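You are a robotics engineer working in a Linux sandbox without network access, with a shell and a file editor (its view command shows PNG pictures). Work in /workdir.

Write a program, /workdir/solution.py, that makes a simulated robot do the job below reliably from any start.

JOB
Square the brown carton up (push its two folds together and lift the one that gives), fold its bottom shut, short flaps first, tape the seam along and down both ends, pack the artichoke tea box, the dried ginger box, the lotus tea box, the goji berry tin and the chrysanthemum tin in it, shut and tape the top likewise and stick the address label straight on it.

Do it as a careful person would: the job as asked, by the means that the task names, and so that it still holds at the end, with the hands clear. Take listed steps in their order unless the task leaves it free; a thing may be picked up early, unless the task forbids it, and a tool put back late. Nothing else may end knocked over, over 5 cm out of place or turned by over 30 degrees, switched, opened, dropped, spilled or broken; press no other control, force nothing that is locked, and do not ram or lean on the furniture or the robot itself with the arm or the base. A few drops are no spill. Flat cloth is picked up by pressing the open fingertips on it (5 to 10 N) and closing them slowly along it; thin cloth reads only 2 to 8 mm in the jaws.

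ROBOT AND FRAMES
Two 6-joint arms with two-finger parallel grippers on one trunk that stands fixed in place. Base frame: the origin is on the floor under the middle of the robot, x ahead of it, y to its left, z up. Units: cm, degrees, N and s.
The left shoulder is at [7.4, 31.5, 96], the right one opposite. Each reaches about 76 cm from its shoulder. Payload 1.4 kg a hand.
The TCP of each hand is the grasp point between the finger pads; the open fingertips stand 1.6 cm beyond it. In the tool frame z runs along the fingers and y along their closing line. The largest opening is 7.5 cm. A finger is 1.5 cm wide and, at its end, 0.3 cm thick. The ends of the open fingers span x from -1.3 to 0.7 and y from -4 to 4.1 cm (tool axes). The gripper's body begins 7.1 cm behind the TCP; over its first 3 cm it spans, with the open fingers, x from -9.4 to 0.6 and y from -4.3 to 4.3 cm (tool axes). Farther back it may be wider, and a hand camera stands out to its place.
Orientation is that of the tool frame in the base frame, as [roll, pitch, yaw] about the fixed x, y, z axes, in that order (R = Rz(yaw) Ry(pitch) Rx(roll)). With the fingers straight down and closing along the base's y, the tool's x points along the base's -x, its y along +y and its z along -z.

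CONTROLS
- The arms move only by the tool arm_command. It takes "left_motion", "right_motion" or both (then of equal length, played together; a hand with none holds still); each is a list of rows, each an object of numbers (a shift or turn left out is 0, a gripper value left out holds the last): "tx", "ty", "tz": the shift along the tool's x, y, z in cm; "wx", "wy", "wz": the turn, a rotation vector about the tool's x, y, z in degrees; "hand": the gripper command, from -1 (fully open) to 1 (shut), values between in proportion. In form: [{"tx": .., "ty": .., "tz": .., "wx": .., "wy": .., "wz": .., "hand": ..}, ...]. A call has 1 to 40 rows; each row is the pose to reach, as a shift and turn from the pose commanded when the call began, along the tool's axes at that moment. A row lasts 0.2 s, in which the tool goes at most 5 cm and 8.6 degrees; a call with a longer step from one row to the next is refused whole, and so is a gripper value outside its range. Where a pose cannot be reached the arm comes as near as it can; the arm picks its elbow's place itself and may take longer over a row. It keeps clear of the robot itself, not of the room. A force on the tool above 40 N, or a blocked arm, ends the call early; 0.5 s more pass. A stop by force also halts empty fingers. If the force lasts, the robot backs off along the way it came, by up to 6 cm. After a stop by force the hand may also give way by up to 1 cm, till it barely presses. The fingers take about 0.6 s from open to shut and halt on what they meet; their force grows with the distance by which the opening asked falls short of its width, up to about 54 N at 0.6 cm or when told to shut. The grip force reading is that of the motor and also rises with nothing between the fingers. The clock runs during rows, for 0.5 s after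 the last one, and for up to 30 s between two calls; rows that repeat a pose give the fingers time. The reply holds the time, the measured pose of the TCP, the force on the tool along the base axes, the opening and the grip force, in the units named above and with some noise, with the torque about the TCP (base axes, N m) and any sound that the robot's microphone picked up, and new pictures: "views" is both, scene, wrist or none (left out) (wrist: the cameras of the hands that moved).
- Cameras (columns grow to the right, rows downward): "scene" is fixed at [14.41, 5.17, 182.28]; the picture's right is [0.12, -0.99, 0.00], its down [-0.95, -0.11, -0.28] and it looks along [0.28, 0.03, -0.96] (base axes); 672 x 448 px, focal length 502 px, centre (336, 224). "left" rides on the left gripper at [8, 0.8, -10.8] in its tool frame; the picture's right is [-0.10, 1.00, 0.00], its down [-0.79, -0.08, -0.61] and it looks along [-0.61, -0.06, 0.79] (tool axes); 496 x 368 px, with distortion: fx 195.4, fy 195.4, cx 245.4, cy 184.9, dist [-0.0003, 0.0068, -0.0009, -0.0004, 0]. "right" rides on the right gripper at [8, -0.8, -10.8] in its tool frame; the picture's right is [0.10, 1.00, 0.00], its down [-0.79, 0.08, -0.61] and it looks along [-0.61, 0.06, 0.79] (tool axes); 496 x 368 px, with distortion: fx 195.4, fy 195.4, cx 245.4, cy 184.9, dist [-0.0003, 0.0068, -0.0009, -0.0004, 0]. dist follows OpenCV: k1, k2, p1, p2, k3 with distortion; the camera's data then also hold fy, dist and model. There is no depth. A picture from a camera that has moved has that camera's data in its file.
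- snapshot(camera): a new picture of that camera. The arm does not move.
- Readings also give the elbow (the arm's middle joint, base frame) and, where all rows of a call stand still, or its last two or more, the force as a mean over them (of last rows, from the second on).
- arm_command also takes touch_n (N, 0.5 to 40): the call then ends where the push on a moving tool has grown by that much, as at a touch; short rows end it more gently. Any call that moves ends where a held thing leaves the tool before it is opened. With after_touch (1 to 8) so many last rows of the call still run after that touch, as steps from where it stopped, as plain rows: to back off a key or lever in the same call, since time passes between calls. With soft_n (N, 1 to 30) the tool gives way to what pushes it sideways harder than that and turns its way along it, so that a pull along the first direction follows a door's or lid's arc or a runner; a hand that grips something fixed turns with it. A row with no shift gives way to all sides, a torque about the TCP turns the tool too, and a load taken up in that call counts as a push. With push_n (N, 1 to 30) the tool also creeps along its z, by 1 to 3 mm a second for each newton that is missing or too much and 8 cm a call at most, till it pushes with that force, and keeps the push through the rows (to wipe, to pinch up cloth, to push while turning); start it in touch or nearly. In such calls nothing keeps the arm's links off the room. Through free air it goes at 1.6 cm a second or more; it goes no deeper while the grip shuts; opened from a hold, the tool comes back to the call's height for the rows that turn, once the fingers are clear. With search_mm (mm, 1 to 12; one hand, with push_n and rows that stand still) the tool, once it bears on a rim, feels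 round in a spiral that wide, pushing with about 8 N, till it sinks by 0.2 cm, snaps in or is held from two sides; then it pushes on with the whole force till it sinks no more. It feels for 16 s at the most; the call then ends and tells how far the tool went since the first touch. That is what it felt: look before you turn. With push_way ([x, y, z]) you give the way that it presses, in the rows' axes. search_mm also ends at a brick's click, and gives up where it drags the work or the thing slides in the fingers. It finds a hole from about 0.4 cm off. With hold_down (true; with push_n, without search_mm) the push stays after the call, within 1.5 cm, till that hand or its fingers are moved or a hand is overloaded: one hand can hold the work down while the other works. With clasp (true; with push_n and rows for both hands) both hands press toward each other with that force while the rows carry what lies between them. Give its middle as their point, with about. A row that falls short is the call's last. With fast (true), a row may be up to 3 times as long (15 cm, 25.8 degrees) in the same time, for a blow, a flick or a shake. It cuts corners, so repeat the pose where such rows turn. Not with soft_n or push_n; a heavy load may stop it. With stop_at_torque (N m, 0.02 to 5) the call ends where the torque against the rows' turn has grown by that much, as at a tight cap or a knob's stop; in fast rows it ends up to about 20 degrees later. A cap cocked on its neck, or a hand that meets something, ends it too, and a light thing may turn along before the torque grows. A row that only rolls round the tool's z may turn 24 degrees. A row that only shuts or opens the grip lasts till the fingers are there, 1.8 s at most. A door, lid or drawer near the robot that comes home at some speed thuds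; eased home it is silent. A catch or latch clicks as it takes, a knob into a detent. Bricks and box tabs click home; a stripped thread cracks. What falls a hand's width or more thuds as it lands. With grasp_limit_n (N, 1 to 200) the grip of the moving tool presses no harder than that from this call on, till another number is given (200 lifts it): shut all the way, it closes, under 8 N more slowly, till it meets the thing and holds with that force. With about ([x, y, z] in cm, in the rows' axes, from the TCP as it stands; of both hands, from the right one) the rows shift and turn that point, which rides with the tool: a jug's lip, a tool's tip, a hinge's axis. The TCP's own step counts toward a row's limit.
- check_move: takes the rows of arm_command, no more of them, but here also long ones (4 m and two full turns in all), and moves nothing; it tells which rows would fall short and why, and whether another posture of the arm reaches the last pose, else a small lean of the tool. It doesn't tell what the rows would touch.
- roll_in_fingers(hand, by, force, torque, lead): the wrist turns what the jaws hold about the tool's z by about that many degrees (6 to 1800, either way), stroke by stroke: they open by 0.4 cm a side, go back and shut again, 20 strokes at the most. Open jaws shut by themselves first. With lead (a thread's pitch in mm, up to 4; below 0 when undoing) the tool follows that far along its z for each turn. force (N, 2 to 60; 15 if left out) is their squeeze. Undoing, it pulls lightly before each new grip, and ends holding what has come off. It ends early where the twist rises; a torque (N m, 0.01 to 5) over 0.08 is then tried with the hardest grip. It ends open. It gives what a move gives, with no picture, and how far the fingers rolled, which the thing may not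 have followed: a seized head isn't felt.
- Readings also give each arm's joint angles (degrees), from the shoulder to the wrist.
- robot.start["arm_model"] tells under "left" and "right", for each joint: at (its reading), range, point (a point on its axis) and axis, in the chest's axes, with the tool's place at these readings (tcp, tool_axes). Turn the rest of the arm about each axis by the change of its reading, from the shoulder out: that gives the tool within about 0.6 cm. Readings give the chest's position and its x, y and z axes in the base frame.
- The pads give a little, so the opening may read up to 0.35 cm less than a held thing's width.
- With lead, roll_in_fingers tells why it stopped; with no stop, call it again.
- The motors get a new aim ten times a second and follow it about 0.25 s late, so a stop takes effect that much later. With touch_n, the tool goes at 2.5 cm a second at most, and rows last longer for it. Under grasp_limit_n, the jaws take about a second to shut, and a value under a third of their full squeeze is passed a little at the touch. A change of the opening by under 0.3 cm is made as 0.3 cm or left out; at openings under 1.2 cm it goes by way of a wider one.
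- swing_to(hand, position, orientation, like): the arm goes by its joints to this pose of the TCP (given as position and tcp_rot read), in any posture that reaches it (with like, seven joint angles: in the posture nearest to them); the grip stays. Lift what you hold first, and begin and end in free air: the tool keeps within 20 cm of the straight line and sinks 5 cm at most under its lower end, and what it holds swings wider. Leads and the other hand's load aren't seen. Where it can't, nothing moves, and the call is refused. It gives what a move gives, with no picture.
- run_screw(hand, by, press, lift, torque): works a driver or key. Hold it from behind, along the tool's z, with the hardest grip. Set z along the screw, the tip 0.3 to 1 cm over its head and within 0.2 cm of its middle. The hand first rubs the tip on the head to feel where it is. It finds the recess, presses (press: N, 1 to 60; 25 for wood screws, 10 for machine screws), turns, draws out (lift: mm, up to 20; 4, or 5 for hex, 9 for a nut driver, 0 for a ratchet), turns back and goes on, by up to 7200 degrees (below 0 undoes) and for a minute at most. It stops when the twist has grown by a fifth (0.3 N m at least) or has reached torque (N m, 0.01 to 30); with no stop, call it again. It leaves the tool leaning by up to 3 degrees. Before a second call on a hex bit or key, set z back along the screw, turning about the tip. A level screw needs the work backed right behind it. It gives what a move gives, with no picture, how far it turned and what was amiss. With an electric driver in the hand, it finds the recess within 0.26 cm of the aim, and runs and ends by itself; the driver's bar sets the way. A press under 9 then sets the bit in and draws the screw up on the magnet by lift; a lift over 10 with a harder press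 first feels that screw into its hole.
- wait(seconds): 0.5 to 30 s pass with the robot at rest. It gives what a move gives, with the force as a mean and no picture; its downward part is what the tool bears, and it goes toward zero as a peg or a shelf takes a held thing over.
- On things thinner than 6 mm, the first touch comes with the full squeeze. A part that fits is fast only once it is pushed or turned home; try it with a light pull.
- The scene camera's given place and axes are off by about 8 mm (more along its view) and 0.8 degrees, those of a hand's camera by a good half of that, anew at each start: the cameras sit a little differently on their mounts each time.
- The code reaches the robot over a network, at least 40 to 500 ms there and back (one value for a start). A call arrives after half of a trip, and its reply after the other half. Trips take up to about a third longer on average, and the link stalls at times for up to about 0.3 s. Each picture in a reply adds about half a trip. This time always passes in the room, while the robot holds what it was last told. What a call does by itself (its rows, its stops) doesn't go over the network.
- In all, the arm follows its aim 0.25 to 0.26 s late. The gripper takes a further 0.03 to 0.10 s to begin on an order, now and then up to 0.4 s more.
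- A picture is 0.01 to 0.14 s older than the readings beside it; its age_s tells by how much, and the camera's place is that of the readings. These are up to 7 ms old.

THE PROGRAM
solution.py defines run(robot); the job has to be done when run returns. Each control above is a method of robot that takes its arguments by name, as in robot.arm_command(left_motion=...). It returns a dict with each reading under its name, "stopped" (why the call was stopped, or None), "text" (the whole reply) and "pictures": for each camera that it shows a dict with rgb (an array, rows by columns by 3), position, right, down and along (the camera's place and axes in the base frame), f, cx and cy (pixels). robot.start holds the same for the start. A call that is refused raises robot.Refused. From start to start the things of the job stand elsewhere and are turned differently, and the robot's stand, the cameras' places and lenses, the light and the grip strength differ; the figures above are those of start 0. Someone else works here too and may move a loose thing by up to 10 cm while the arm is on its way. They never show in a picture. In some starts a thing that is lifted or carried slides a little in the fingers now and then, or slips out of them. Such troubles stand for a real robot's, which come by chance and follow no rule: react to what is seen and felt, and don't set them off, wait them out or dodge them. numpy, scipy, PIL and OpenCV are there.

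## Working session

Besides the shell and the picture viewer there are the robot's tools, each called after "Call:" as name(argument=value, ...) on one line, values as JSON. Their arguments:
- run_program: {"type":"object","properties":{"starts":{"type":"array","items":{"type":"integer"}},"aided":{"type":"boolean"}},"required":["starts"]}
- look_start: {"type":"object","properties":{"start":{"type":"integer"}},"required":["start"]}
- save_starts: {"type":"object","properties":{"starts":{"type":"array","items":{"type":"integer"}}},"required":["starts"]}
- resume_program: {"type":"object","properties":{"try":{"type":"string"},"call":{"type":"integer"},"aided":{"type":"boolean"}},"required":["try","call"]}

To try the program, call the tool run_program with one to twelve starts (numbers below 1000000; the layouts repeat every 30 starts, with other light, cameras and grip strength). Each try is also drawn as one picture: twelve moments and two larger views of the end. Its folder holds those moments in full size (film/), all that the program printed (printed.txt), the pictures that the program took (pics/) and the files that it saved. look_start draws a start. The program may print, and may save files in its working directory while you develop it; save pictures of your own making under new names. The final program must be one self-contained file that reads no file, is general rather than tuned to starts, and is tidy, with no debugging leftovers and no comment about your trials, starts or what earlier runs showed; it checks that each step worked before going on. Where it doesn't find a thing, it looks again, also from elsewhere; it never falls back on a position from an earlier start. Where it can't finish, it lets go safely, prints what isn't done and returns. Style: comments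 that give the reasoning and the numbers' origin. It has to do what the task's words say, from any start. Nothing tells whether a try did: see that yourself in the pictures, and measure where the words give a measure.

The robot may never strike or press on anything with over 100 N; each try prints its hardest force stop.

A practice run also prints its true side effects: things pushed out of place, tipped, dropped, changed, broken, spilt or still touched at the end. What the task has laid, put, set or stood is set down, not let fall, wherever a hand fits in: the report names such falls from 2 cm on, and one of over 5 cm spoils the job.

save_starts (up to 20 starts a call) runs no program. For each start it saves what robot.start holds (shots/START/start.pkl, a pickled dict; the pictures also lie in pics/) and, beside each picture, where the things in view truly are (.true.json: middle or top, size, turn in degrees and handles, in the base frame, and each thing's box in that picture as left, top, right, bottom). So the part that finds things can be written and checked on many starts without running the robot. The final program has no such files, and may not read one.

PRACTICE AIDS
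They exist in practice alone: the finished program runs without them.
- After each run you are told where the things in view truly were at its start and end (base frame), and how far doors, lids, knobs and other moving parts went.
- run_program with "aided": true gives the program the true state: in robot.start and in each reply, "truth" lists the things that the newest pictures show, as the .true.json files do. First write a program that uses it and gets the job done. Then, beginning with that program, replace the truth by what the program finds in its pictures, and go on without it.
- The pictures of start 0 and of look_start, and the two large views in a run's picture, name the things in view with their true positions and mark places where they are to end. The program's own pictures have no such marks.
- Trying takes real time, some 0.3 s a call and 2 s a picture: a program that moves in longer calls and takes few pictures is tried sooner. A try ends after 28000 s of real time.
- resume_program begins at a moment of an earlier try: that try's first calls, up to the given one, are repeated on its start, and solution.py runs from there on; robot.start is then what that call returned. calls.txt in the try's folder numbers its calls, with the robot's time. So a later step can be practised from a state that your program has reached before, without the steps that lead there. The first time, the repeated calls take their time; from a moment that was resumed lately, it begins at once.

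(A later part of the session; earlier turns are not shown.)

Call:
run_program(starts=[60,62,64,65,66,69,71,73,76,78,81,85], aided=true)

```text
start 60: the program ran to its end; ended at 915 s after 463 calls; force stops 0; side effects: none; picture: runs/035_start60/film.png
truly, at the start (base frame, cm): brown carton middle [44.8, 3.5, 74.2], turned -79.0 degrees; artichoke tea box middle [65.2, 36.1, 76.8], turned -91.0 degrees; brown carton inside top [40.4, 2.6, 81.8], turned -79.0 degrees; dried ginger box middle [57.9, 36.2, 76.8], turned -91.0 degrees; lotus tea box middle [50.5, 36.3, 76.8], turned -91.0 degrees; goji berry tin middle [62.9, 25.4, 76.8], turned -91.0 degrees; chrysanthemum tin middle [52.9, 25.5, 76.8], turned -91.0 degrees; address label middle [55.8, -31.3, 81.5], turned -77.0 degrees; brown carton front bottom flap middle [36.1, 1.7, 74.2], turned to 0.0 degrees (shut 90.0, open 0.0); brown carton left bottom flap middle [35.8, 5.2, 74.8], turned to 0.0 degrees (shut 90.0, open 0.0); brown carton back bottom flap middle [39.0, -13.0, 75.1], turned to 0.0 degrees (shut 90.0, open 0.0); brown carton left wall middle [44.1, 6.9, 74.8], turned to 2.0 degrees (shut 90.0, open 0.0); brown carton back wall middle [47.7, -11.2, 75.1], turned to 178.0 degrees (shut 90.0, open 0.0); brown carton left top flap middle [52.4, 8.6, 74.8], turned to 0.0 degrees (shut 90.0, open 0.0); brown carton front top flap middle [53.5, 5.2, 74.2], turned to 0.0 degrees (shut 90.0, open 0.0); red tape gun middle [39.3, 34.0, 76.9], turned -90.0 degrees
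truly, at the end (base frame, cm): brown carton middle [49.3, 0.0, 79.2], turned -125.0 degrees; address label middle [45.5, 2.8, 84.5], turned -36.0 degrees; red tape gun middle [39.7, 34.3, 76.9], turned -90.0 degrees; brown carton back top flap middle [40.2, 7.2, 84.3], turned to 90.2 degrees (shut 90.0, open 0.0); brown carton back wall middle [37.1, 9.4, 79.2], turned to 87.8 degrees (shut 90.0, open 0.0); brown carton left top flap middle [47.3, 10.8, 83.9], turned to 90.0 degrees (shut 90.0, open 0.0); brown carton left wall middle [49.6, 13.8, 79.2], turned to 92.2 degrees (shut 90.0, open 0.0); brown carton right wall middle [36.7, -4.4, 79.2], turned to 92.2 degrees (shut 90.0, open 0.0); label feeder middle [58.3, -30.7, 77.7], turned -77.0 degrees; brown carton right top flap middle [39.0, -1.4, 83.9], turned to 90.0 degrees (shut 90.0, open 0.0); herb order board middle [58.0, 31.2, 74.4], turned -91.0 degrees; brown carton front top flap middle [46.1, 2.2, 84.3], turned to 90.3 degrees (shut 90.0, open 0.0)
truly, parts that move: brown carton front bottom flap turns from 90 (shut) to 0 (open) degrees: 0 at the start, -0.9 to 90.3 on the way, 90 at the end; brown carton left bottom flap turns from 90 (shut) to 0 (open) degrees: 0 at the start, 0 to 127.9 on the way, 89.7 at the end; brown carton back bottom flap turns from 90 (shut) to 0 (open) degrees: 0 at the start, -22 to 90.3 on the way, 90 at the end; brown carton left wall turns from 90 (shut) to 0 (open) degrees: 2 at the start, 2 to 118.3 on the way, 92.2 at the end; brown carton back wall turns from 90 (shut) to 0 (open) degrees: 178 at the start, 45 to 178 on the way, 87.8 at the end; brown carton left top flap turns from 90 (shut) to 0 (open) degrees: 0 at the start, -2.5 to 127.2 on the way, 90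 at the end; brown carton front top flap turns from 90 (shut) to 0 (open) degrees: 0 at the start, -18.4 to 90.3 on the way, 90.3 at the end; brown carton right bottom flap turns from 90 (shut) to 0 (open) degrees: -0 at the start, -0 to 136.1 on the way, 89.7 at the end

start 62: the program ran to its end; ended at 252 s after 152 calls; force stops 0; side effects: none; picture: runs/035_start62/film.png
truly, at the start (base frame, cm): brown carton middle [41.8, 1.0, 74.2], turned -90.0 degrees; artichoke tea box middle [49.6, 37.0, 76.8], turned -5.0 degrees; brown carton inside top [37.3, 1.0, 81.8], turned -90.0 degrees; dried ginger box middle [49.0, 29.6, 76.8], turned -5.0 degrees; lotus tea box middle [48.4, 22.2, 76.8], turned -5.0 degrees; goji berry tin middle [60.2, 33.9, 76.8], turned -5.0 degrees; chrysanthemum tin middle [59.4, 23.9, 76.8], turned -5.0 degrees; address label middle [52.7, -31.5, 81.5], turned -90.0 degrees; red tape gun middle [34.3, 29.0, 76.9], turned -90.0 degrees; brown carton right bottom flap middle [33.3, -17.5, 74.4], turned to -0.0 degrees (shut 90.0, open 0.0); label feeder middle [55.3, -31.5, 77.7], turned -90.0 degrees; brown carton right wall middle [41.8, -17.5, 74.4], turned to 2.0 degrees (shut 90.0, open 0.0); brown carton back bottom flap middle [32.9, -14.0, 75.1], turned to 0.0 degrees (shut 90.0, open 0.0); herb order board middle [54.0, 29.4, 74.4], turned -5.0 degrees; brown carton left bottom flap middle [33.3, 4.5, 74.8], turned to 0.0 degrees (shut 90.0, open 0.0); brown carton left wall middle [41.8, 4.5, 74.8], turned to 2.0 degrees (shut 90.0, open 0.0)
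truly, at the end (base frame, cm): brown carton middle [26.7, -10.6, 86.6], turned -125.0 degrees; artichoke tea box middle [49.6, 37.0, 76.8], turned -5.0 degrees; brown carton inside top [33.0, -14.9, 91.1], turned -125.0 degrees; dried ginger box middle [49.0, 29.6, 76.8], turned -5.0 degrees; lotus tea box middle [48.4, 22.2, 76.8], turned -5.0 degrees; goji berry tin middle [60.2, 33.9, 76.8], turned -5.0 degrees; chrysanthemum tin middle [59.4, 23.9, 76.8], turned -5.0 degrees; address label middle [52.7, -31.5, 81.5], turned -90.0 degrees; brown carton right bottom flap middle [28.8, -21.3, 91.8], turned to 82.5 degrees (shut 90.0, open 0.0); brown carton right wall middle [26.5, -24.3, 86.6], turned to 88.1 degrees (shut 90.0, open 0.0); brown carton back bottom flap middle [39.5, -20.0, 95.5], turned to -8.4 degrees (shut 90.0, open 0.0); brown carton back wall middle [39.1, -19.7, 86.6], turned to 91.9 degrees (shut 90.0, open 0.0); brown carton right top flap middle [26.5, -24.3, 78.2], turned to 0.0 degrees (shut 90.0, open 0.0); brown carton front bottom flap middle [26.7, -10.5, 95.5], turned to -1.4 degrees (shut 90.0, open 0.0); red tape gun middle [34.3, 29.0, 76.9], turned -90.0 degrees; brown carton back top flap middle [39.0, -19.7, 77.8], turned to 0.9 degrees (shut 90.0, open 0.0)
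truly, parts that move: brown carton right bottom flap turns from 90 (shut) to 0 (open) degrees: -0 at the start, -1.1 to 155.9 on the way, 82.5 at the end; brown carton right wall turns from 90 (shut) to 0 (open) degrees: 2 at the start, 2 to 135 on the way, 88.1 at the end; brown carton back bottom flap turns from 90 (shut) to 0 (open) degrees: 0 at the start, -22.1 to 1.4 on the way, -8.4 at the end; brown carton left bottom flap turns from 90 (shut) to 0 (open) degrees: 0 at the start, 0 to 44.1 on the way, 21.9 at the end; brown carton left wall turns from 90 (shut) to 0 (open) degrees: 2 at the start, 2 to 120.9 on the way, 88.1 at the end; brown carton back wall turns from 90 (shut) to 0 (open) degrees: 178 at the start, 45 to 178 on the way, 91.9 at the end; brown carton back top flap turns from 90 (shut) to 0 (open) degrees: 0 at the start, -0.2 to 1.8 on the way, 0.9 at the end; brown carton left top flap turns from 90 (shut) to 0 (open) degrees: 0 at the start, 0 to 1.9 on the way, 1.1 at the end

start 64: the program ran to its end; ended at 834 s after 472 calls; force stops 0; side effects: none; picture: runs/035_start64/film.png
truly, at the start (base frame, cm): brown carton middle [33.2, 0.4, 74.2], turned -82.0 degrees; artichoke tea box middle [55.2, 30.5, 76.8], turned -88.0 degrees; brown carton inside top [28.8, -0.2, 81.8], turned -82.0 degrees; dried ginger box middle [47.8, 30.3, 76.8], turned -88.0 degrees; lotus tea box middle [40.4, 30.1, 76.8], turned -88.0 degrees; goji berry tin middle [53.3, 19.7, 76.8], turned -88.0 degrees; chrysanthemum tin middle [43.3, 19.4, 76.8], turned -88.0 degrees; address label middle [46.9, -31.6, 81.5], turned -98.0 degrees; brown carton left bottom flap middle [24.3, 2.7, 74.8], turned to 0.0 degrees (shut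 90.0, open 0.0); brown carton front bottom flap middle [24.4, -0.8, 74.2], turned to 0.0 degrees (shut 90.0, open 0.0); brown carton left wall middle [32.7, 3.9, 74.8], turned to 2.0 degrees (shut 90.0, open 0.0); brown carton back bottom flap middle [26.5, -15.7, 75.1], turned to 0.0 degrees (shut 90.0, open 0.0); brown carton back wall middle [35.3, -14.4, 75.1], turned to 178.0 degrees (shut 90.0, open 0.0); brown carton left top flap middle [41.1, 5.1, 74.8], turned to 0.0 degrees (shut 90.0, open 0.0); brown carton front top flap middle [42.0, 1.6, 74.2], turned to 0.0 degrees (shut 90.0, open 0.0); brown carton back top flap middle [44.1, -13.2, 75.1], turned to 0.0 degrees (shut 90.0, open 0.0)
truly, at the end (base frame, cm): brown carton middle [45.8, -2.3, 79.2], turned -119.0 degrees; address label middle [42.9, 0.3, 84.5], turned -29.0 degrees; red tape gun middle [29.3, 29.3, 76.9], turned -89.0 degrees; label feeder middle [49.4, -32.0, 77.7], turned -98.0 degrees; brown carton right wall middle [33.7, -8.0, 79.2], turned to 92.4 degrees (shut 90.0, open 0.0); brown carton right top flap middle [35.8, -4.8, 83.9], turned to 90.0 degrees (shut 90.0, open 0.0); herb order board middle [48.2, 25.7, 74.4], turned -90.0 degrees; brown carton left top flap middle [42.7, 8.2, 83.9], turned to 90.0 degrees (shut 90.0, open 0.0); brown carton back top flap middle [36.0, 3.9, 84.3], turned to 90.2 degrees (shut 90.0, open 0.0); brown carton left wall middle [44.7, 11.5, 79.2], turned to 92.4 degrees (shut 90.0, open 0.0); brown carton back wall middle [32.7, 5.7, 79.2], turned to 87.6 degrees (shut 90.0, open 0.0); brown carton front top flap middle [42.4, -0.5, 84.3], turned to 90.3 degrees (shut 90.0, open 0.0); water cooler cool paddle middle [54.4, 59.5, 80.1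], turned to -0.0 degrees (shut 0.0, open 22.0)
truly, parts that move: brown carton left bottom flap turns from 90 (shut) to 0 (open) degrees: 0 at the start, 0 to 126.7 on the way, 89.7 at the end; brown carton front bottom flap turns from 90 (shut) to 0 (open) degrees: 0 at the start, 0 to 90.3 on the way, 90 at the end; brown carton left wall turns from 90 (shut) to 0 (open) degrees: 2 at the start, 2 to 117.8 on the way, 92.4 at the end; brown carton back bottom flap turns from 90 (shut) to 0 (open) degrees: 0 at the start, -21.5 to 90.3 on the way, 90 at the end; brown carton back wall turns from 90 (shut) to 0 (open) degrees: 178 at the start, 45 to 178 on the way, 87.6 at the end; brown carton left top flap turns from 90 (shut) to 0 (open) degrees: 0 at the start, -6.2 to 128.1 on the way, 90 at the end; brown carton front top flap turns from 90 (shut) to 0 (open) degrees: 0 at the start, -18.7 to 90.3 on the way, 90.3 at the end; brown carton back top flap turns from 90 (shut) to 0 (open) degrees: 0 at the start, -0.3 to 90.3 on the way, 90.2 at the end

start 65: the program ran to its end; ended at 858 s after 472 calls; force stops 0; side effects: none; picture: runs/035_start65/film.png
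truly, at the start (base frame, cm): brown carton middle [38.2, 3.7, 74.2], turned -80.0 degrees; artichoke tea box middle [60.0, 36.5, 76.8], turned -90.0 degrees; brown carton inside top [33.8, 2.9, 81.8], turned -80.0 degrees; dried ginger box middle [52.6, 36.5, 76.8], turned -90.0 degrees; lotus tea box middle [45.2, 36.5, 76.8], turned -90.0 degrees; goji berry tin middle [57.8, 25.7, 76.8], turned -90.0 degrees; chrysanthemum tin middle [47.8, 25.7, 76.8], turned -90.0 degrees; address label middle [49.2, -30.4, 81.5], turned -70.0 degrees; label feeder middle [51.6, -29.5, 77.7], turned -70.0 degrees; brown carton right bottom flap middle [32.9, -16.0, 74.4], turned to -0.0 degrees (shut 90.0, open 0.0); red tape gun middle [34.3, 34.0, 76.9], turned -90.0 degrees; brown carton back bottom flap middle [32.0, -12.6, 75.1], turned to 0.0 degrees (shut 90.0, open 0.0); brown carton right wall middle [41.3, -14.6, 74.4], turned to 2.0 degrees (shut 90.0, open 0.0); brown carton back wall middle [40.7, -11.1, 75.1], turned to 178.0 degrees (shut 90.0, open 0.0); water cooler cool paddle middle [59.3, 64.5, 80.1], turned to -0.0 degrees (shut 0.0, open 22.0); brown carton back top flap middle [49.5, -9.6, 75.1], turned to 0.0 degrees (shut 90.0, open 0.0)
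truly, at the end (base frame, cm): brown carton middle [46.8, -2.4, 79.2], turned -124.0 degrees; address label middle [43.1, 0.6, 84.5], turned -35.0 degrees; red tape gun middle [35.0, 34.7, 76.9], turned -89.0 degrees; label feeder middle [51.6, -29.5, 77.7], turned -70.0 degrees; brown carton left top flap middle [44.7, 8.4, 83.9], turned to 90.0 degrees (shut 90.0, open 0.0); brown carton back top flap middle [37.6, 4.6, 84.3], turned to 90.2 degrees (shut 90.0, open 0.0); brown carton back wall middle [34.5, 6.8, 79.2], turned to 87.8 degrees (shut 90.0, open 0.0); herb order board middle [52.8, 31.5, 74.4], turned -90.0 degrees; brown carton left wall middle [47.0, 11.4, 79.2], turned to 92.2 degrees (shut 90.0, open 0.0); brown carton right wall middle [34.3, -7.0, 79.2], turned to 92.2 degrees (shut 90.0, open 0.0); brown carton right top flap middle [36.6, -3.9, 83.9], turned to 90.0 degrees (shut 90.0, open 0.0); brown carton front top flap middle [43.7, -0.2, 84.3], turned to 90.3 degrees (shut 90.0, open 0.0)
truly, parts that move: brown carton right bottom flap turns from 90 (shut) to 0 (open) degrees: -0 at the start, -0.5 to 129 on the way, 89.7 at the end; brown carton back bottom flap turns from 90 (shut) to 0 (open) degrees: 0 at the start, -21 to 90.3 on the way, 90 at the end; brown carton right wall turns from 90 (shut) to 0 (open) degrees: 2 at the start, 2 to 135 on the way, 92.2 at the end; brown carton back wall turns from 90 (shut) to 0 (open) degrees: 178 at the start, 45 to 178 on the way, 87.8 at the end; water cooler cool paddle turns from 0 (shut) to 22 (open) degrees: -0 at the start, -0 to -0 on the way, -0 at the end; brown carton back top flap turns from 90 (shut) to 0 (open) degrees: 0 at the start, -0.5 to 90.3 on the way, 90.2 at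 the end; brown carton left bottom flap turns from 90 (shut) to 0 (open) degrees: 0 at the start, 0 to 128.5 on the way, 89.7 at the end; brown carton left wall turns from 90 (shut) to 0 (open) degrees: 2 at the start, 2 to 135 on the way, 92.2 at the end

start 66: the program ran to its end; ended at 859 s after 473 calls; force stops 0; side effects: none; picture: runs/035_start66/film.png
truly, at the start (base frame, cm): brown carton middle [35.6, 7.3, 74.2], turned -83.0 degrees; artichoke tea box middle [55.0, 41.5, 76.8], turned -90.0 degrees; brown carton inside top [31.1, 6.8, 81.8], turned -83.0 degrees; dried ginger box middle [47.6, 41.5, 76.8], turned -90.0 degrees; lotus tea box middle [40.2, 41.5, 76.8], turned -90.0 degrees; goji berry tin middle [52.8, 30.7, 76.8], turned -90.0 degrees; chrysanthemum tin middle [42.8, 30.7, 76.8], turned -90.0 degrees; address label middle [45.5, -26.2, 81.5], turned -78.0 degrees; label feeder middle [48.1, -25.6, 77.7], turned -78.0 degrees; red tape gun middle [28.6, 40.5, 76.9], turned -91.0 degrees; brown carton right bottom flap middle [29.3, -12.1, 74.4], turned to -0.0 degrees (shut 90.0, open 0.0); brown carton right wall middle [37.7, -11.1, 74.4], turned to 2.0 degrees (shut 90.0, open 0.0); brown carton back bottom flap middle [28.5, -8.6, 75.1], turned to 0.0 degrees (shut 90.0, open 0.0); brown carton back wall middle [37.3, -7.6, 75.1], turned to 178.0 degrees (shut 90.0, open 0.0); brown carton back top flap middle [46.2, -6.5, 75.1], turned to 0.0 degrees (shut 90.0, open 0.0); blue napkin middle [65.1, -32.8, 75.8], its own corners [[69.8, -32.8, 74.1], [69.7, -40.5, 76.3], [58.4, -26.6, 74.1], [67.3, -23.6, 74.1]], 19% lying open
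truly, at the end (base frame, cm): brown carton middle [45.8, -4.3, 79.2], turned -122.0 degrees; address label middle [41.8, -1.1, 84.5], turned -31.0 degrees; red tape gun middle [29.3, 40.6, 76.9], turned -91.0 degrees; herb order board middle [47.8, 36.5, 74.4], turned -90.0 degrees; label feeder middle [48.1, -25.6, 77.7], turned -78.0 degrees; brown carton right wall middle [33.5, -9.4, 79.2], turned to 92.4 degrees (shut 90.0, open 0.0); brown carton right top flap middle [35.7, -6.3, 83.9], turned to 90.0 degrees (shut 90.0, open 0.0); brown carton left top flap middle [43.3, 6.4, 83.9], turned to 90.0 degrees (shut 90.0, open 0.0); brown carton left wall middle [45.4, 9.5, 79.2], turned to 92.4 degrees (shut 90.0, open 0.0); brown carton back top flap middle [36.4, 2.4, 84.3], turned to 90.2 degrees (shut 90.0, open 0.0); brown carton back wall middle [33.1, 4.4, 79.2], turned to 87.6 degrees (shut 90.0, open 0.0); brown carton front top flap middle [42.6, -2.3, 84.3], turned to 90.3 degrees (shut 90.0, open 0.0)
truly, parts that move: brown carton right bottom flap turns from 90 (shut) to 0 (open) degrees: -0 at the start, -0 to 129.9 on the way, 89.7 at the end; brown carton right wall turns from 90 (shut) to 0 (open) degrees: 2 at the start, 2 to 135 on the way, 92.4 at the end; brown carton back bottom flap turns from 90 (shut) to 0 (open) degrees: 0 at the start, -21.5 to 90.3 on the way, 90 at the end; brown carton back wall turns from 90 (shut) to 0 (open) degrees: 178 at the start, 45 to 178 on the way, 87.6 at the end; brown carton back top flap turns from 90 (shut) to 0 (open) degrees: 0 at the start, -0.2 to 90.3 on the way, 90.2 at the end; brown carton left bottom flap turns from 90 (shut) to 0 (open) degrees: 0 at the start, -1.8 to 128.1 on the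 way, 89.7 at the end; brown carton left wall turns from 90 (shut) to 0 (open) degrees: 2 at the start, 2 to 135 on the way, 92.4 at the end; brown carton left top flap turns from 90 (shut) to 0 (open) degrees: 0 at the start, -3.2 to 128.1 on the way, 90 at the end

start 69: the program ran to its end; ended at 877 s after 492 calls; force stops 0; side effects: none; picture: runs/035_start69/film.png
truly, at the start (base frame, cm): brown carton middle [42.3, -1.0, 74.2], turned -78.0 degrees; artichoke tea box middle [65.0, 31.5, 76.8], turned -90.0 degrees; brown carton inside top [38.0, -1.9, 81.8], turned -78.0 degrees; dried ginger box middle [57.6, 31.5, 76.8], turned -90.0 degrees; lotus tea box middle [50.2, 31.5, 76.8], turned -90.0 degrees; goji berry tin middle [62.8, 20.7, 76.8], turned -90.0 degrees; chrysanthemum tin middle [52.8, 20.7, 76.8], turned -90.0 degrees; address label middle [55.1, -32.7, 81.5], turned -81.0 degrees; brown carton right bottom flap middle [37.8, -20.8, 74.4], turned to -0.0 degrees (shut 90.0, open 0.0); brown carton back bottom flap middle [36.7, -17.5, 75.1], turned to 0.0 degrees (shut 90.0, open 0.0); label feeder middle [57.6, -32.3, 77.7], turned -81.0 degrees; brown carton back wall middle [45.4, -15.6, 75.1], turned to 178.0 degrees (shut 90.0, open 0.0); red tape gun middle [39.3, 29.0, 76.9], turned -90.0 degrees; brown carton back top flap middle [54.1, -13.8, 75.1], turned to 0.0 degrees (shut 90.0, open 0.0); brown carton front bottom flap middle [33.6, -2.8, 74.2], turned to 0.0 degrees (shut 90.0, open 0.0)
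truly, at the end (base frame, cm): brown carton middle [48.3, -4.0, 79.2], turned -125.0 degrees; address label middle [44.4, -1.0, 84.5], turned -35.0 degrees; red tape gun middle [39.5, 29.5, 76.9], turned -89.0 degrees; brown carton right wall middle [35.7, -8.5, 79.2], turned to 92.3 degrees (shut 90.0, open 0.0); brown carton right top flap middle [38.1, -5.5, 83.9], turned to 90.0 degrees (shut 90.0, open 0.0); brown carton back wall middle [36.1, 5.3, 79.2], turned to 87.7 degrees (shut 90.0, open 0.0); brown carton back top flap middle [39.2, 3.1, 84.3], turned to 90.2 degrees (shut 90.0, open 0.0); brown carton left top flap middle [46.3, 6.8, 83.9], turned to 90.0 degrees (shut 90.0, open 0.0); label feeder middle [57.6, -32.3, 77.7], turned -81.0 degrees; brown carton left wall middle [48.6, 9.8, 79.2], turned to 92.3 degrees (shut 90.0, open 0.0); brown carton front top flap middle [45.2, -1.8, 84.3], turned to 90.3 degrees (shut 90.0, open 0.0); herb order board middle [57.8, 26.5, 74.4], turned -90.0 degrees
truly, parts that move: brown carton right bottom flap turns from 90 (shut) to 0 (open) degrees: -0 at the start, -0 to 133 on the way, 89.7 at the end; brown carton back bottom flap turns from 90 (shut) to 0 (open) degrees: 0 at the start, -21.5 to 90.3 on the way, 90 at the end; brown carton back wall turns from 90 (shut) to 0 (open) degrees: 178 at the start, 45 to 178 on the way, 87.7 at the end; brown carton back top flap turns from 90 (shut) to 0 (open) degrees: 0 at the start, -0.1 to 90.3 on the way, 90.2 at the end; brown carton front bottom flap turns from 90 (shut) to 0 (open) degrees: 0 at the start, -2.3 to 90.3 on the way, 90 at the end; brown carton left wall turns from 90 (shut) to 0 (open) degrees: 2 at the start, 2 to 114.6 on the way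, 92.3 at the end; brown carton left top flap turns from 90 (shut) to 0 (open) degrees: 0 at the start, -3.2 to 127.6 on the way, 90 at the end; brown carton left bottom flap turns from 90 (shut) to 0 (open) degrees: 0 at the start, 0 to 132.7 on the way, 89.7 at the end

start 71: the program ran to its end; ended at 945 s after 475 calls; force stops 0; side effects: none; picture: runs/035_start71/film.png
truly, at the start (base frame, cm): brown carton middle [44.3, 10.1, 74.2], turned -81.0 degrees; artichoke tea box middle [65.0, 41.5, 76.8], turned -90.0 degrees; brown carton inside top [39.9, 9.4, 81.8], turned -81.0 degrees; dried ginger box middle [57.6, 41.5, 76.8], turned -90.0 degrees; lotus tea box middle [50.2, 41.5, 76.8], turned -90.0 degrees; goji berry tin middle [62.8, 30.7, 76.8], turned -90.0 degrees; chrysanthemum tin middle [52.8, 30.7, 76.8], turned -90.0 degrees; address label middle [52.4, -26.5, 81.5], turned -69.0 degrees; brown carton back bottom flap middle [37.9, -6.1, 75.1], turned to 0.0 degrees (shut 90.0, open 0.0); brown carton front bottom flap middle [35.5, 8.7, 74.2], turned to 0.0 degrees (shut 90.0, open 0.0); brown carton left bottom flap middle [35.4, 12.2, 74.8], turned to 0.0 degrees (shut 90.0, open 0.0); brown carton back wall middle [46.7, -4.7, 75.1], turned to 178.0 degrees (shut 90.0, open 0.0); brown carton left wall middle [43.8, 13.6, 74.8], turned to 2.0 degrees (shut 90.0, open 0.0); brown carton back top flap middle [55.5, -3.3, 75.1], turned to 0.0 degrees (shut 90.0, open 0.0); red tape gun middle [39.3, 39.0, 76.9], turned -90.0 degrees; brown carton front top flap middle [53.1, 11.5, 74.2], turned to 0.0 degrees (shut 90.0, open 0.0)
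truly, at the end (base frame, cm): brown carton middle [49.9, 1.1, 79.2], turned -123.0 degrees; address label middle [46.3, 3.9, 84.5], turned -33.0 degrees; red tape gun middle [39.6, 39.6, 76.9], turned -90.0 degrees; brown carton back top flap middle [40.6, 7.9, 84.3], turned to 90.2 degrees (shut 90.0, open 0.0); brown carton back wall middle [37.4, 10.0, 79.2], turned to 87.8 degrees (shut 90.0, open 0.0); brown carton left top flap middle [47.5, 11.8, 83.9], turned to 90.0 degrees (shut 90.0, open 0.0); label feeder middle [54.8, -25.5, 77.7], turned -69.0 degrees; brown carton left wall middle [49.7, 14.9, 79.2], turned to 92.2 degrees (shut 90.0, open 0.0); brown carton right wall middle [37.5, -3.8, 79.2], turned to 92.2 degrees (shut 90.0, open 0.0); brown carton right top flap middle [39.7, -0.7, 83.9], turned to 90.0 degrees (shut 90.0, open 0.0); herb order board middle [57.8, 36.5, 74.4], turned -90.0 degrees; brown carton front top flap middle [46.7, 3.2, 84.3], turned to 90.3 degrees (shut 90.0, open 0.0)
truly, parts that move: brown carton back bottom flap turns from 90 (shut) to 0 (open) degrees: 0 at the start, -20.6 to 90.3 on the way, 90 at the end; brown carton front bottom flap turns from 90 (shut) to 0 (open) degrees: 0 at the start, -1 to 90.3 on the way, 90 at the end; brown carton left bottom flap turns from 90 (shut) to 0 (open) degrees: 0 at the start, 0 to 127.6 on the way, 89.7 at the end; brown carton back wall turns from 90 (shut) to 0 (open) degrees: 178 at the start, 45 to 178 on the way, 87.8 at the end; brown carton left wall turns from 90 (shut) to 0 (open) degrees: 2 at the start, 2 to 135 on the way, 92.2 at the end; brown carton back top flap turns from 90 (shut) to 0 (open) degrees: 0 at the start, -0.8 to 90.3 on the way, 90.2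 at the end; brown carton front top flap turns from 90 (shut) to 0 (open) degrees: 0 at the start, -16.4 to 90.3 on the way, 90.3 at the end; brown carton left top flap turns from 90 (shut) to 0 (open) degrees: 0 at the start, -2.6 to 125.2 on the way, 90 at the end

start 73: the program ran to its end; ended at 897 s after 496 calls; force stops 1, the hardest at 40 N; side effects: none; picture: runs/035_start73/film.png
truly, at the start (base frame, cm): brown carton middle [31.6, 4.8, 74.2], turned -83.0 degrees; artichoke tea box middle [55.3, 35.0, 76.8], turned -91.0 degrees; brown carton inside top [27.2, 4.2, 81.8], turned -83.0 degrees; dried ginger box middle [47.9, 35.1, 76.8], turned -91.0 degrees; lotus tea box middle [40.5, 35.2, 76.8], turned -91.0 degrees; goji berry tin middle [52.9, 24.3, 76.8], turned -91.0 degrees; chrysanthemum tin middle [42.9, 24.4, 76.8], turned -91.0 degrees; address label middle [45.8, -30.6, 81.5], turned -83.0 degrees; red tape gun middle [29.3, 34.0, 76.9], turned -90.0 degrees; brown carton front bottom flap middle [22.8, 3.7, 74.2], turned to 0.0 degrees (shut 90.0, open 0.0); brown carton left bottom flap middle [22.7, 7.2, 74.8], turned to 0.0 degrees (shut 90.0, open 0.0); brown carton left wall middle [31.2, 8.3, 74.8], turned to 2.0 degrees (shut 90.0, open 0.0); brown carton back bottom flap middle [24.7, -11.2, 75.1], turned to 0.0 degrees (shut 90.0, open 0.0); brown carton back wall middle [33.5, -10.1, 75.1], turned to 178.0 degrees (shut 90.0, open 0.0); brown carton front top flap middle [40.4, 5.9, 74.2], turned to 0.0 degrees (shut 90.0, open 0.0); brown carton left top flap middle [39.6, 9.4, 74.8], turned to 0.0 degrees (shut 90.0, open 0.0)
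truly, at the end (base frame, cm): brown carton middle [48.0, 3.4, 79.2], turned -116.0 degrees; address label middle [44.4, 5.6, 84.5], turned -28.0 degrees; red tape gun middle [29.5, 33.9, 76.9], turned -88.0 degrees; label feeder middle [48.4, -30.3, 77.7], turned -83.0 degrees; brown carton left top flap middle [44.4, 13.8, 83.9], turned to 90.0 degrees (shut 90.0, open 0.0); brown carton back top flap middle [38.0, 9.1, 84.3], turned to 90.2 degrees (shut 90.0, open 0.0); brown carton back wall middle [34.6, 10.8, 79.2], turned to 87.6 degrees (shut 90.0, open 0.0); herb order board middle [47.9, 30.7, 74.4], turned -93.0 degrees; brown carton left wall middle [46.3, 17.1, 79.2], turned to 92.4 degrees (shut 90.0, open 0.0); brown carton front top flap middle [44.6, 5.1, 84.3], turned to 90.3 degrees (shut 90.0, open 0.0); brown carton right wall middle [36.3, -2.9, 79.2], turned to 92.4 degrees (shut 90.0, open 0.0); brown carton right top flap middle [38.2, 0.4, 83.9], turned to 90.0 degrees (shut 90.0, open 0.0)
truly, parts that move: brown carton front bottom flap turns from 90 (shut) to 0 (open) degrees: 0 at the start, -2.4 to 90.3 on the way, 90 at the end; brown carton left bottom flap turns from 90 (shut) to 0 (open) degrees: 0 at the start, 0 to 131.9 on the way, 89.7 at the end; brown carton left wall turns from 90 (shut) to 0 (open) degrees: 2 at the start, 2 to 116.6 on the way, 92.4 at the end; brown carton back bottom flap turns from 90 (shut) to 0 (open) degrees: 0 at the start, -21.1 to 90.3 on the way, 90 at the end; brown carton back wall turns from 90 (shut) to 0 (open) degrees: 178 at the start, 45 to 178 on the way, 87.6 at the end; brown carton front top flap turns from 90 (shut) to 0 (open) degrees: 0 at the start, -19.4 to 90.3 on the way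, 90.3 at the end; brown carton left top flap turns from 90 (shut) to 0 (open) degrees: 0 at the start, -3.7 to 123.7 on the way, 90 at the end; brown carton right bottom flap turns from 90 (shut) to 0 (open) degrees: -0 at the start, -0 to 144.9 on the way, 89.7 at the end

start 76: the program ran to its end; ended at 822 s after 461 calls; force stops 0; side effects: none; picture: runs/035_start76/film.png
truly, at the start (base frame, cm): brown carton middle [46.8, 11.0, 74.2], turned -90.0 degrees; artichoke tea box middle [65.0, 41.5, 76.8], turned -90.0 degrees; brown carton inside top [42.3, 11.0, 81.8], turned -90.0 degrees; dried ginger box middle [57.6, 41.5, 76.8], turned -90.0 degrees; lotus tea box middle [50.2, 41.5, 76.8], turned -90.0 degrees; goji berry tin middle [62.8, 30.7, 76.8], turned -90.0 degrees; chrysanthemum tin middle [52.8, 30.7, 76.8], turned -90.0 degrees; address label middle [57.7, -21.5, 81.5], turned -90.0 degrees; brown carton back bottom flap middle [37.9, -4.0, 75.1], turned to 0.0 degrees (shut 90.0, open 0.0); brown carton front bottom flap middle [37.9, 11.0, 74.2], turned to 0.0 degrees (shut 90.0, open 0.0); brown carton left bottom flap middle [38.3, 14.5, 74.8], turned to 0.0 degrees (shut 90.0, open 0.0); red tape gun middle [39.3, 39.0, 76.9], turned -90.0 degrees; brown carton back wall middle [46.8, -4.0, 75.1], turned to 178.0 degrees (shut 90.0, open 0.0); brown carton left wall middle [46.8, 14.5, 74.8], turned to 2.0 degrees (shut 90.0, open 0.0); brown carton back top flap middle [55.7, -4.0, 75.1], turned to 0.0 degrees (shut 90.0, open 0.0); brown carton front top flap middle [55.7, 11.0, 74.2], turned to 0.0 degrees (shut 90.0, open 0.0)
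truly, at the end (base frame, cm): brown carton middle [48.5, -1.3, 79.2], turned -125.0 degrees; address label middle [45.0, 1.7, 84.5], turned -36.0 degrees; red tape gun middle [39.6, 39.1, 76.9], turned -90.0 degrees; brown carton back top flap middle [39.4, 5.8, 84.3], turned to 90.2 degrees (shut 90.0, open 0.0); brown carton back wall middle [36.3, 8.0, 79.2], turned to 87.9 degrees (shut 90.0, open 0.0); brown carton left top flap middle [46.5, 9.5, 83.9], turned to 90.0 degrees (shut 90.0, open 0.0); brown carton left wall middle [48.8, 12.5, 79.2], turned to 92.1 degrees (shut 90.0, open 0.0); brown carton right wall middle [35.9, -5.8, 79.2], turned to 92.1 degrees (shut 90.0, open 0.0); brown carton right top flap middle [38.2, -2.7, 83.9], turned to 90.0 degrees (shut 90.0, open 0.0); herb order board middle [57.8, 36.5, 74.4], turned -90.0 degrees; brown carton front top flap middle [45.4, 0.9, 84.3], turned to 90.3 degrees (shut 90.0, open 0.0); label feeder middle [60.3, -21.5, 77.7], turned -90.0 degrees
truly, parts that move: brown carton back bottom flap turns from 90 (shut) to 0 (open) degrees: 0 at the start, -20.6 to 90.3 on the way, 90 at the end; brown carton front bottom flap turns from 90 (shut) to 0 (open) degrees: 0 at the start, -2.2 to 90.3 on the way, 90 at the end; brown carton left bottom flap turns from 90 (shut) to 0 (open) degrees: 0 at the start, 0 to 129.3 on the way, 89.7 at the end; brown carton back wall turns from 90 (shut) to 0 (open) degrees: 178 at the start, 45 to 178 on the way, 87.9 at the end; brown carton left wall turns from 90 (shut) to 0 (open) degrees: 2 at the start, 2 to 113.1 on the way, 92.1 at the end; brown carton back top flap turns from 90 (shut) to 0 (open) degrees: 0 at the start, -0.3 to 90.3 on the way,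 90.2 at the end; brown carton front top flap turns from 90 (shut) to 0 (open) degrees: 0 at the start, -18 to 90.3 on the way, 90.3 at the end; brown carton left top flap turns from 90 (shut) to 0 (open) degrees: 0 at the start, -3.1 to 127.6 on the way, 90 at the end

start 78: the program ran to its end; ended at 1063 s after 513 calls; force stops 0; side effects: none; picture: runs/035_start78/film.png
truly, at the start (base frame, cm): brown carton middle [48.4, -0.9, 74.2], turned -85.0 degrees; artichoke tea box middle [70.0, 31.5, 76.8], turned -90.0 degrees; brown carton inside top [44.0, -1.3, 81.8], turned -85.0 degrees; dried ginger box middle [62.6, 31.5, 76.8], turned -90.0 degrees; lotus tea box middle [55.2, 31.5, 76.8], turned -90.0 degrees; goji berry tin middle [67.8, 20.7, 76.8], turned -90.0 degrees; chrysanthemum tin middle [57.8, 20.7, 76.8], turned -90.0 degrees; address label middle [56.6, -35.2, 81.5], turned -116.0 degrees; brown carton front bottom flap middle [39.6, -1.7, 74.2], turned to 0.0 degrees (shut 90.0, open 0.0); brown carton left bottom flap middle [39.7, 1.8, 74.8], turned to 0.0 degrees (shut 90.0, open 0.0); brown carton back bottom flap middle [40.9, -16.6, 75.1], turned to 0.0 degrees (shut 90.0, open 0.0); brown carton left wall middle [48.1, 2.6, 74.8], turned to 2.0 degrees (shut 90.0, open 0.0); brown carton back wall middle [49.8, -15.9, 75.1], turned to 178.0 degrees (shut 90.0, open 0.0); red tape gun middle [44.3, 29.0, 76.9], turned -90.0 degrees; brown carton left top flap middle [56.6, 3.3, 74.8], turned to 0.0 degrees (shut 90.0, open 0.0); brown carton front top flap middle [57.3, -0.2, 74.2], turned to 0.0 degrees (shut 90.0, open 0.0)
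truly, at the end (base frame, cm): brown carton middle [50.7, -3.4, 79.2], turned -127.0 degrees; artichoke tea box middle [71.7, 31.7, 76.8], turned -91.0 degrees; brown carton inside top [44.6, 1.3, 74.8], turned -127.0 degrees; dried ginger box middle [44.6, -6.4, 76.7], turned -130.0 degrees; lotus tea box middle [50.2, 3.3, 76.7], turned 54.0 degrees; goji berry tin middle [38.8, -2.2, 76.7], turned 135.0 degrees; chrysanthemum tin middle [41.7, 2.4, 76.4], turned 46.0 degrees; address label middle [56.6, -35.2, 81.5], turned -116.0 degrees; red tape gun middle [44.1, 28.8, 76.9], turned -89.0 degrees; brown carton right top flap middle [37.6, -8.0, 87.7], turned to -1.5 degrees (shut 90.0, open 0.0); brown carton back top flap middle [38.1, 5.4, 88.1], turned to -0.1 degrees (shut 90.0, open 0.0); brown carton right wall middle [37.6, -7.9, 79.2], turned to 87.5 degrees (shut 90.0, open 0.0); brown carton left top flap middle [51.1, 9.9, 87.7], turned to 1.2 degrees (shut 90.0, open 0.0); brown carton back wall middle [38.1, 5.4, 79.2], turned to 92.5 degrees (shut 90.0, open 0.0); label feeder middle [58.9, -36.3, 77.7], turned -116.0 degrees; brown carton front top flap middle [51.2, -3.7, 88.1], turned to -8.5 degrees (shut 90.0, open 0.0)
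truly, parts that move: brown carton front bottom flap turns from 90 (shut) to 0 (open) degrees: 0 at the start, 0 to 90.3 on the way, 90.2 at the end; brown carton left bottom flap turns from 90 (shut) to 0 (open) degrees: 0 at the start, 0 to 127 on the way, 89.9 at the end; brown carton back bottom flap turns from 90 (shut) to 0 (open) degrees: 0 at the start, -21.5 to 90.3 on the way, 90.2 at the end; brown carton left wall turns from 90 (shut) to 0 (open) degrees: 2 at the start, 2 to 117.5 on the way, 87.5 at the end; brown carton back wall turns from 90 (shut) to 0 (open) degrees: 178 at the start, 45 to 178 on the way, 92.5 at the end; brown carton left top flap turns from 90 (shut) to 0 (open) degrees: 0 at the start, 0 to 2.1 on the way, 1.2 at the end; brown carton front top flap turns from 90 (shut) to 0 (open) degrees: 0 at the start, -17.4 to 3.5 on the way, -8.5 at the end; brown carton right bottom flap turns from 90 (shut) to 0 (open) degrees: -0 at the start, -0 to 133.3 on the way, 89.9 at the end

start 81: the program ran to its end; ended at 926 s after 493 calls; force stops 0; side effects: none; picture: runs/035_start81/film.png
truly, at the start (base frame, cm): brown carton middle [36.4, 4.1, 74.2], turned -84.0 degrees; artichoke tea box middle [55.0, 36.5, 76.8], turned -90.0 degrees; brown carton inside top [32.0, 3.7, 81.8], turned -84.0 degrees; dried ginger box middle [47.6, 36.5, 76.8], turned -90.0 degrees; lotus tea box middle [40.2, 36.5, 76.8], turned -90.0 degrees; goji berry tin middle [52.8, 25.7, 76.8], turned -90.0 degrees; chrysanthemum tin middle [42.8, 25.7, 76.8], turned -90.0 degrees; address label middle [44.5, -27.7, 81.5], turned -93.0 degrees; label feeder middle [47.1, -27.8, 77.7], turned -93.0 degrees; brown carton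 right bottom flap middle [29.8, -15.2, 74.4], turned to -0.0 degrees (shut 90.0, open 0.0); red tape gun middle [29.3, 34.0, 76.9], turned -90.0 degrees; brown carton right wall middle [38.2, -14.3, 74.4], turned to 2.0 degrees (shut 90.0, open 0.0); brown carton back bottom flap middle [29.1, -11.7, 75.1], turned to 0.0 degrees (shut 90.0, open 0.0); brown carton back wall middle [37.9, -10.8, 75.1], turned to 178.0 degrees (shut 90.0, open 0.0); brown carton back top flap middle [46.7, -9.9, 75.1], turned to 0.0 degrees (shut 90.0, open 0.0); blue napkin middle [65.1, -37.8, 75.8], its own corners [[69.7, -37.8, 74.1], [69.7, -45.5, 76.3], [58.4, -31.6, 74.1], [67.3, -28.6, 74.1]], 19% lying open
truly, at the end (base frame, cm): brown carton middle [47.5, 4.2, 79.2], turned -115.0 degrees; address label middle [44.4, 6.5, 84.5], turned -26.0 degrees; red tape gun middle [29.9, 34.4, 76.9], turned -90.0 degrees; brown carton left top flap middle [43.6, 14.5, 83.9], turned to 90.0 degrees (shut 90.0, open 0.0); label feeder middle [47.1, -27.8, 77.7], turned -93.0 degrees; brown carton back top flap middle [37.3, 9.6, 84.3], turned to 90.2 degrees (shut 90.0, open 0.0); brown carton back wall middle [33.9, 11.3, 79.2], turned to 87.6 degrees (shut 90.0, open 0.0); brown carton left wall middle [45.4, 17.9, 79.2], turned to 92.4 degrees (shut 90.0, open 0.0); herb order board middle [47.8, 31.7, 74.4], turned -91.0 degrees; brown carton front top flap middle [44.0, 5.8, 84.3], turned to 90.3 degrees (shut 90.0, open 0.0); brown carton right top flap middle [37.7, 1.0, 83.9], turned to 90.0 degrees (shut 90.0, open 0.0); brown carton right wall middle [35.9, -2.4, 79.2], turned to 92.4 degrees (shut 90.0, open 0.0)
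truly, parts that move: brown carton right bottom flap turns from 90 (shut) to 0 (open) degrees: -0 at the start, -0 to 132.7 on the way, 89.7 at the end; brown carton right wall turns from 90 (shut) to 0 (open) degrees: 2 at the start, 2 to 135 on the way, 92.4 at the end; brown carton back bottom flap turns from 90 (shut) to 0 (open) degrees: 0 at the start, -21.1 to 90.3 on the way, 90 at the end; brown carton back wall turns from 90 (shut) to 0 (open) degrees: 178 at the start, 45 to 178 on the way, 87.6 at the end; brown carton back top flap turns from 90 (shut) to 0 (open) degrees: 0 at the start, -0.6 to 90.3 on the way, 90.2 at the end; brown carton left bottom flap turns from 90 (shut) to 0 (open) degrees: 0 at the start, 0 to 135.7 on the way, 89.7 at the end; brown carton left wall turns from 90 (shut) to 0 (open) degrees: 2 at the start, 2 to 125.8 on the way, 92.4 at the end; brown carton left top flap turns from 90 (shut) to 0 (open) degrees: 0 at the start, -3.7 to 126.7 on the way, 90 at the end

start 85: the program ran to its end; ended at 890 s after 462 calls; force stops 0; side effects: none; picture: runs/035_start85/film.png
truly, at the start (base frame, cm): brown carton middle [45.6, -1.7, 74.2], turned -71.0 degrees; artichoke tea box middle [65.0, 31.5, 76.8], turned -90.0 degrees; brown carton inside top [41.4, -3.1, 81.8], turned -71.0 degrees; dried ginger box middle [57.6, 31.5, 76.8], turned -90.0 degrees; lotus tea box middle [50.2, 31.5, 76.8], turned -90.0 degrees; goji berry tin middle [62.8, 20.7, 76.8], turned -90.0 degrees; chrysanthemum tin middle [52.8, 20.7, 76.8], turned -90.0 degrees; address label middle [53.3, -35.4, 81.5], turned -110.0 degrees; brown carton left bottom flap middle [36.5, -1.1, 74.8], turned to 0.0 degrees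 (shut 90.0, open 0.0); brown carton front bottom flap middle [37.2, -4.5, 74.2], turned to 0.0 degrees (shut 90.0, open 0.0); brown carton back bottom flap middle [42.0, -18.7, 75.1], turned to 0.0 degrees (shut 90.0, open 0.0); brown carton left wall middle [44.5, 1.7, 74.8], turned to 2.0 degrees (shut 90.0, open 0.0); brown carton back wall middle [50.4, -15.9, 75.1], turned to 178.0 degrees (shut 90.0, open 0.0); brown carton left top flap middle [52.5, 4.4, 74.8], turned to 0.0 degrees (shut 90.0, open 0.0); brown carton front top flap middle [54.0, 1.2, 74.2], turned to 0.0 degrees (shut 90.0, open 0.0); red tape gun middle [39.4, 29.5, 76.9], turned -90.0 degrees
truly, at the end (base frame, cm): brown carton middle [48.6, -2.8, 79.2], turned -123.0 degrees; address label middle [45.5, 0.1, 84.5], turned -34.0 degrees; red tape gun middle [39.5, 29.8, 76.9], turned -89.0 degrees; brown carton right wall middle [36.2, -7.6, 79.2], turned to 92.4 degrees (shut 90.0, open 0.0); brown carton right top flap middle [38.4, -4.5, 83.9], turned to 90.0 degrees (shut 90.0, open 0.0); label feeder middle [55.8, -36.3, 77.7], turned -110.0 degrees; brown carton back wall middle [36.1, 6.2, 79.2], turned to 87.6 degrees (shut 90.0, open 0.0); brown carton back top flap middle [39.3, 4.1, 84.3], turned to 90.2 degrees (shut 90.0, open 0.0); brown carton left top flap middle [46.3, 8.0, 83.9], turned to 90.0 degrees (shut 90.0, open 0.0); brown carton left wall middle [48.5, 11.1, 79.2], turned to 92.4 degrees (shut 90.0, open 0.0); brown carton front top flap middle [45.4, -0.7, 84.3], turned to 90.3 degrees (shut 90.0, open 0.0); herb order board middle [57.8, 26.5, 74.4], turned -90.0 degrees
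truly, parts that move: brown carton left bottom flap turns from 90 (shut) to 0 (open) degrees: 0 at the start, -0.6 to 127.3 on the way, 89.7 at the end; brown carton front bottom flap turns from 90 (shut) to 0 (open) degrees: 0 at the start, -0.6 to 90.3 on the way, 90 at the end; brown carton back bottom flap turns from 90 (shut) to 0 (open) degrees: 0 at the start, -22.3 to 90.3 on the way, 90 at the end; brown carton left wall turns from 90 (shut) to 0 (open) degrees: 2 at the start, 2 to 105.9 on the way, 92.4 at the end; brown carton back wall turns from 90 (shut) to 0 (open) degrees: 178 at the start, 45 to 178 on the way, 87.6 at the end; brown carton left top flap turns from 90 (shut) to 0 (open) degrees: 0 at the start, -3.2 to 127.4 on the way, 90 at the end; brown carton front top flap turns from 90 (shut) to 0 (open) degrees: 0 at the start, -18.3 to 90.3 on the way, 90.3 at the end; brown carton right bottom flap turns from 90 (shut) to 0 (open) degrees: -0 at the start, -0.6 to 134.4 on the way, 89.7 at the end
```

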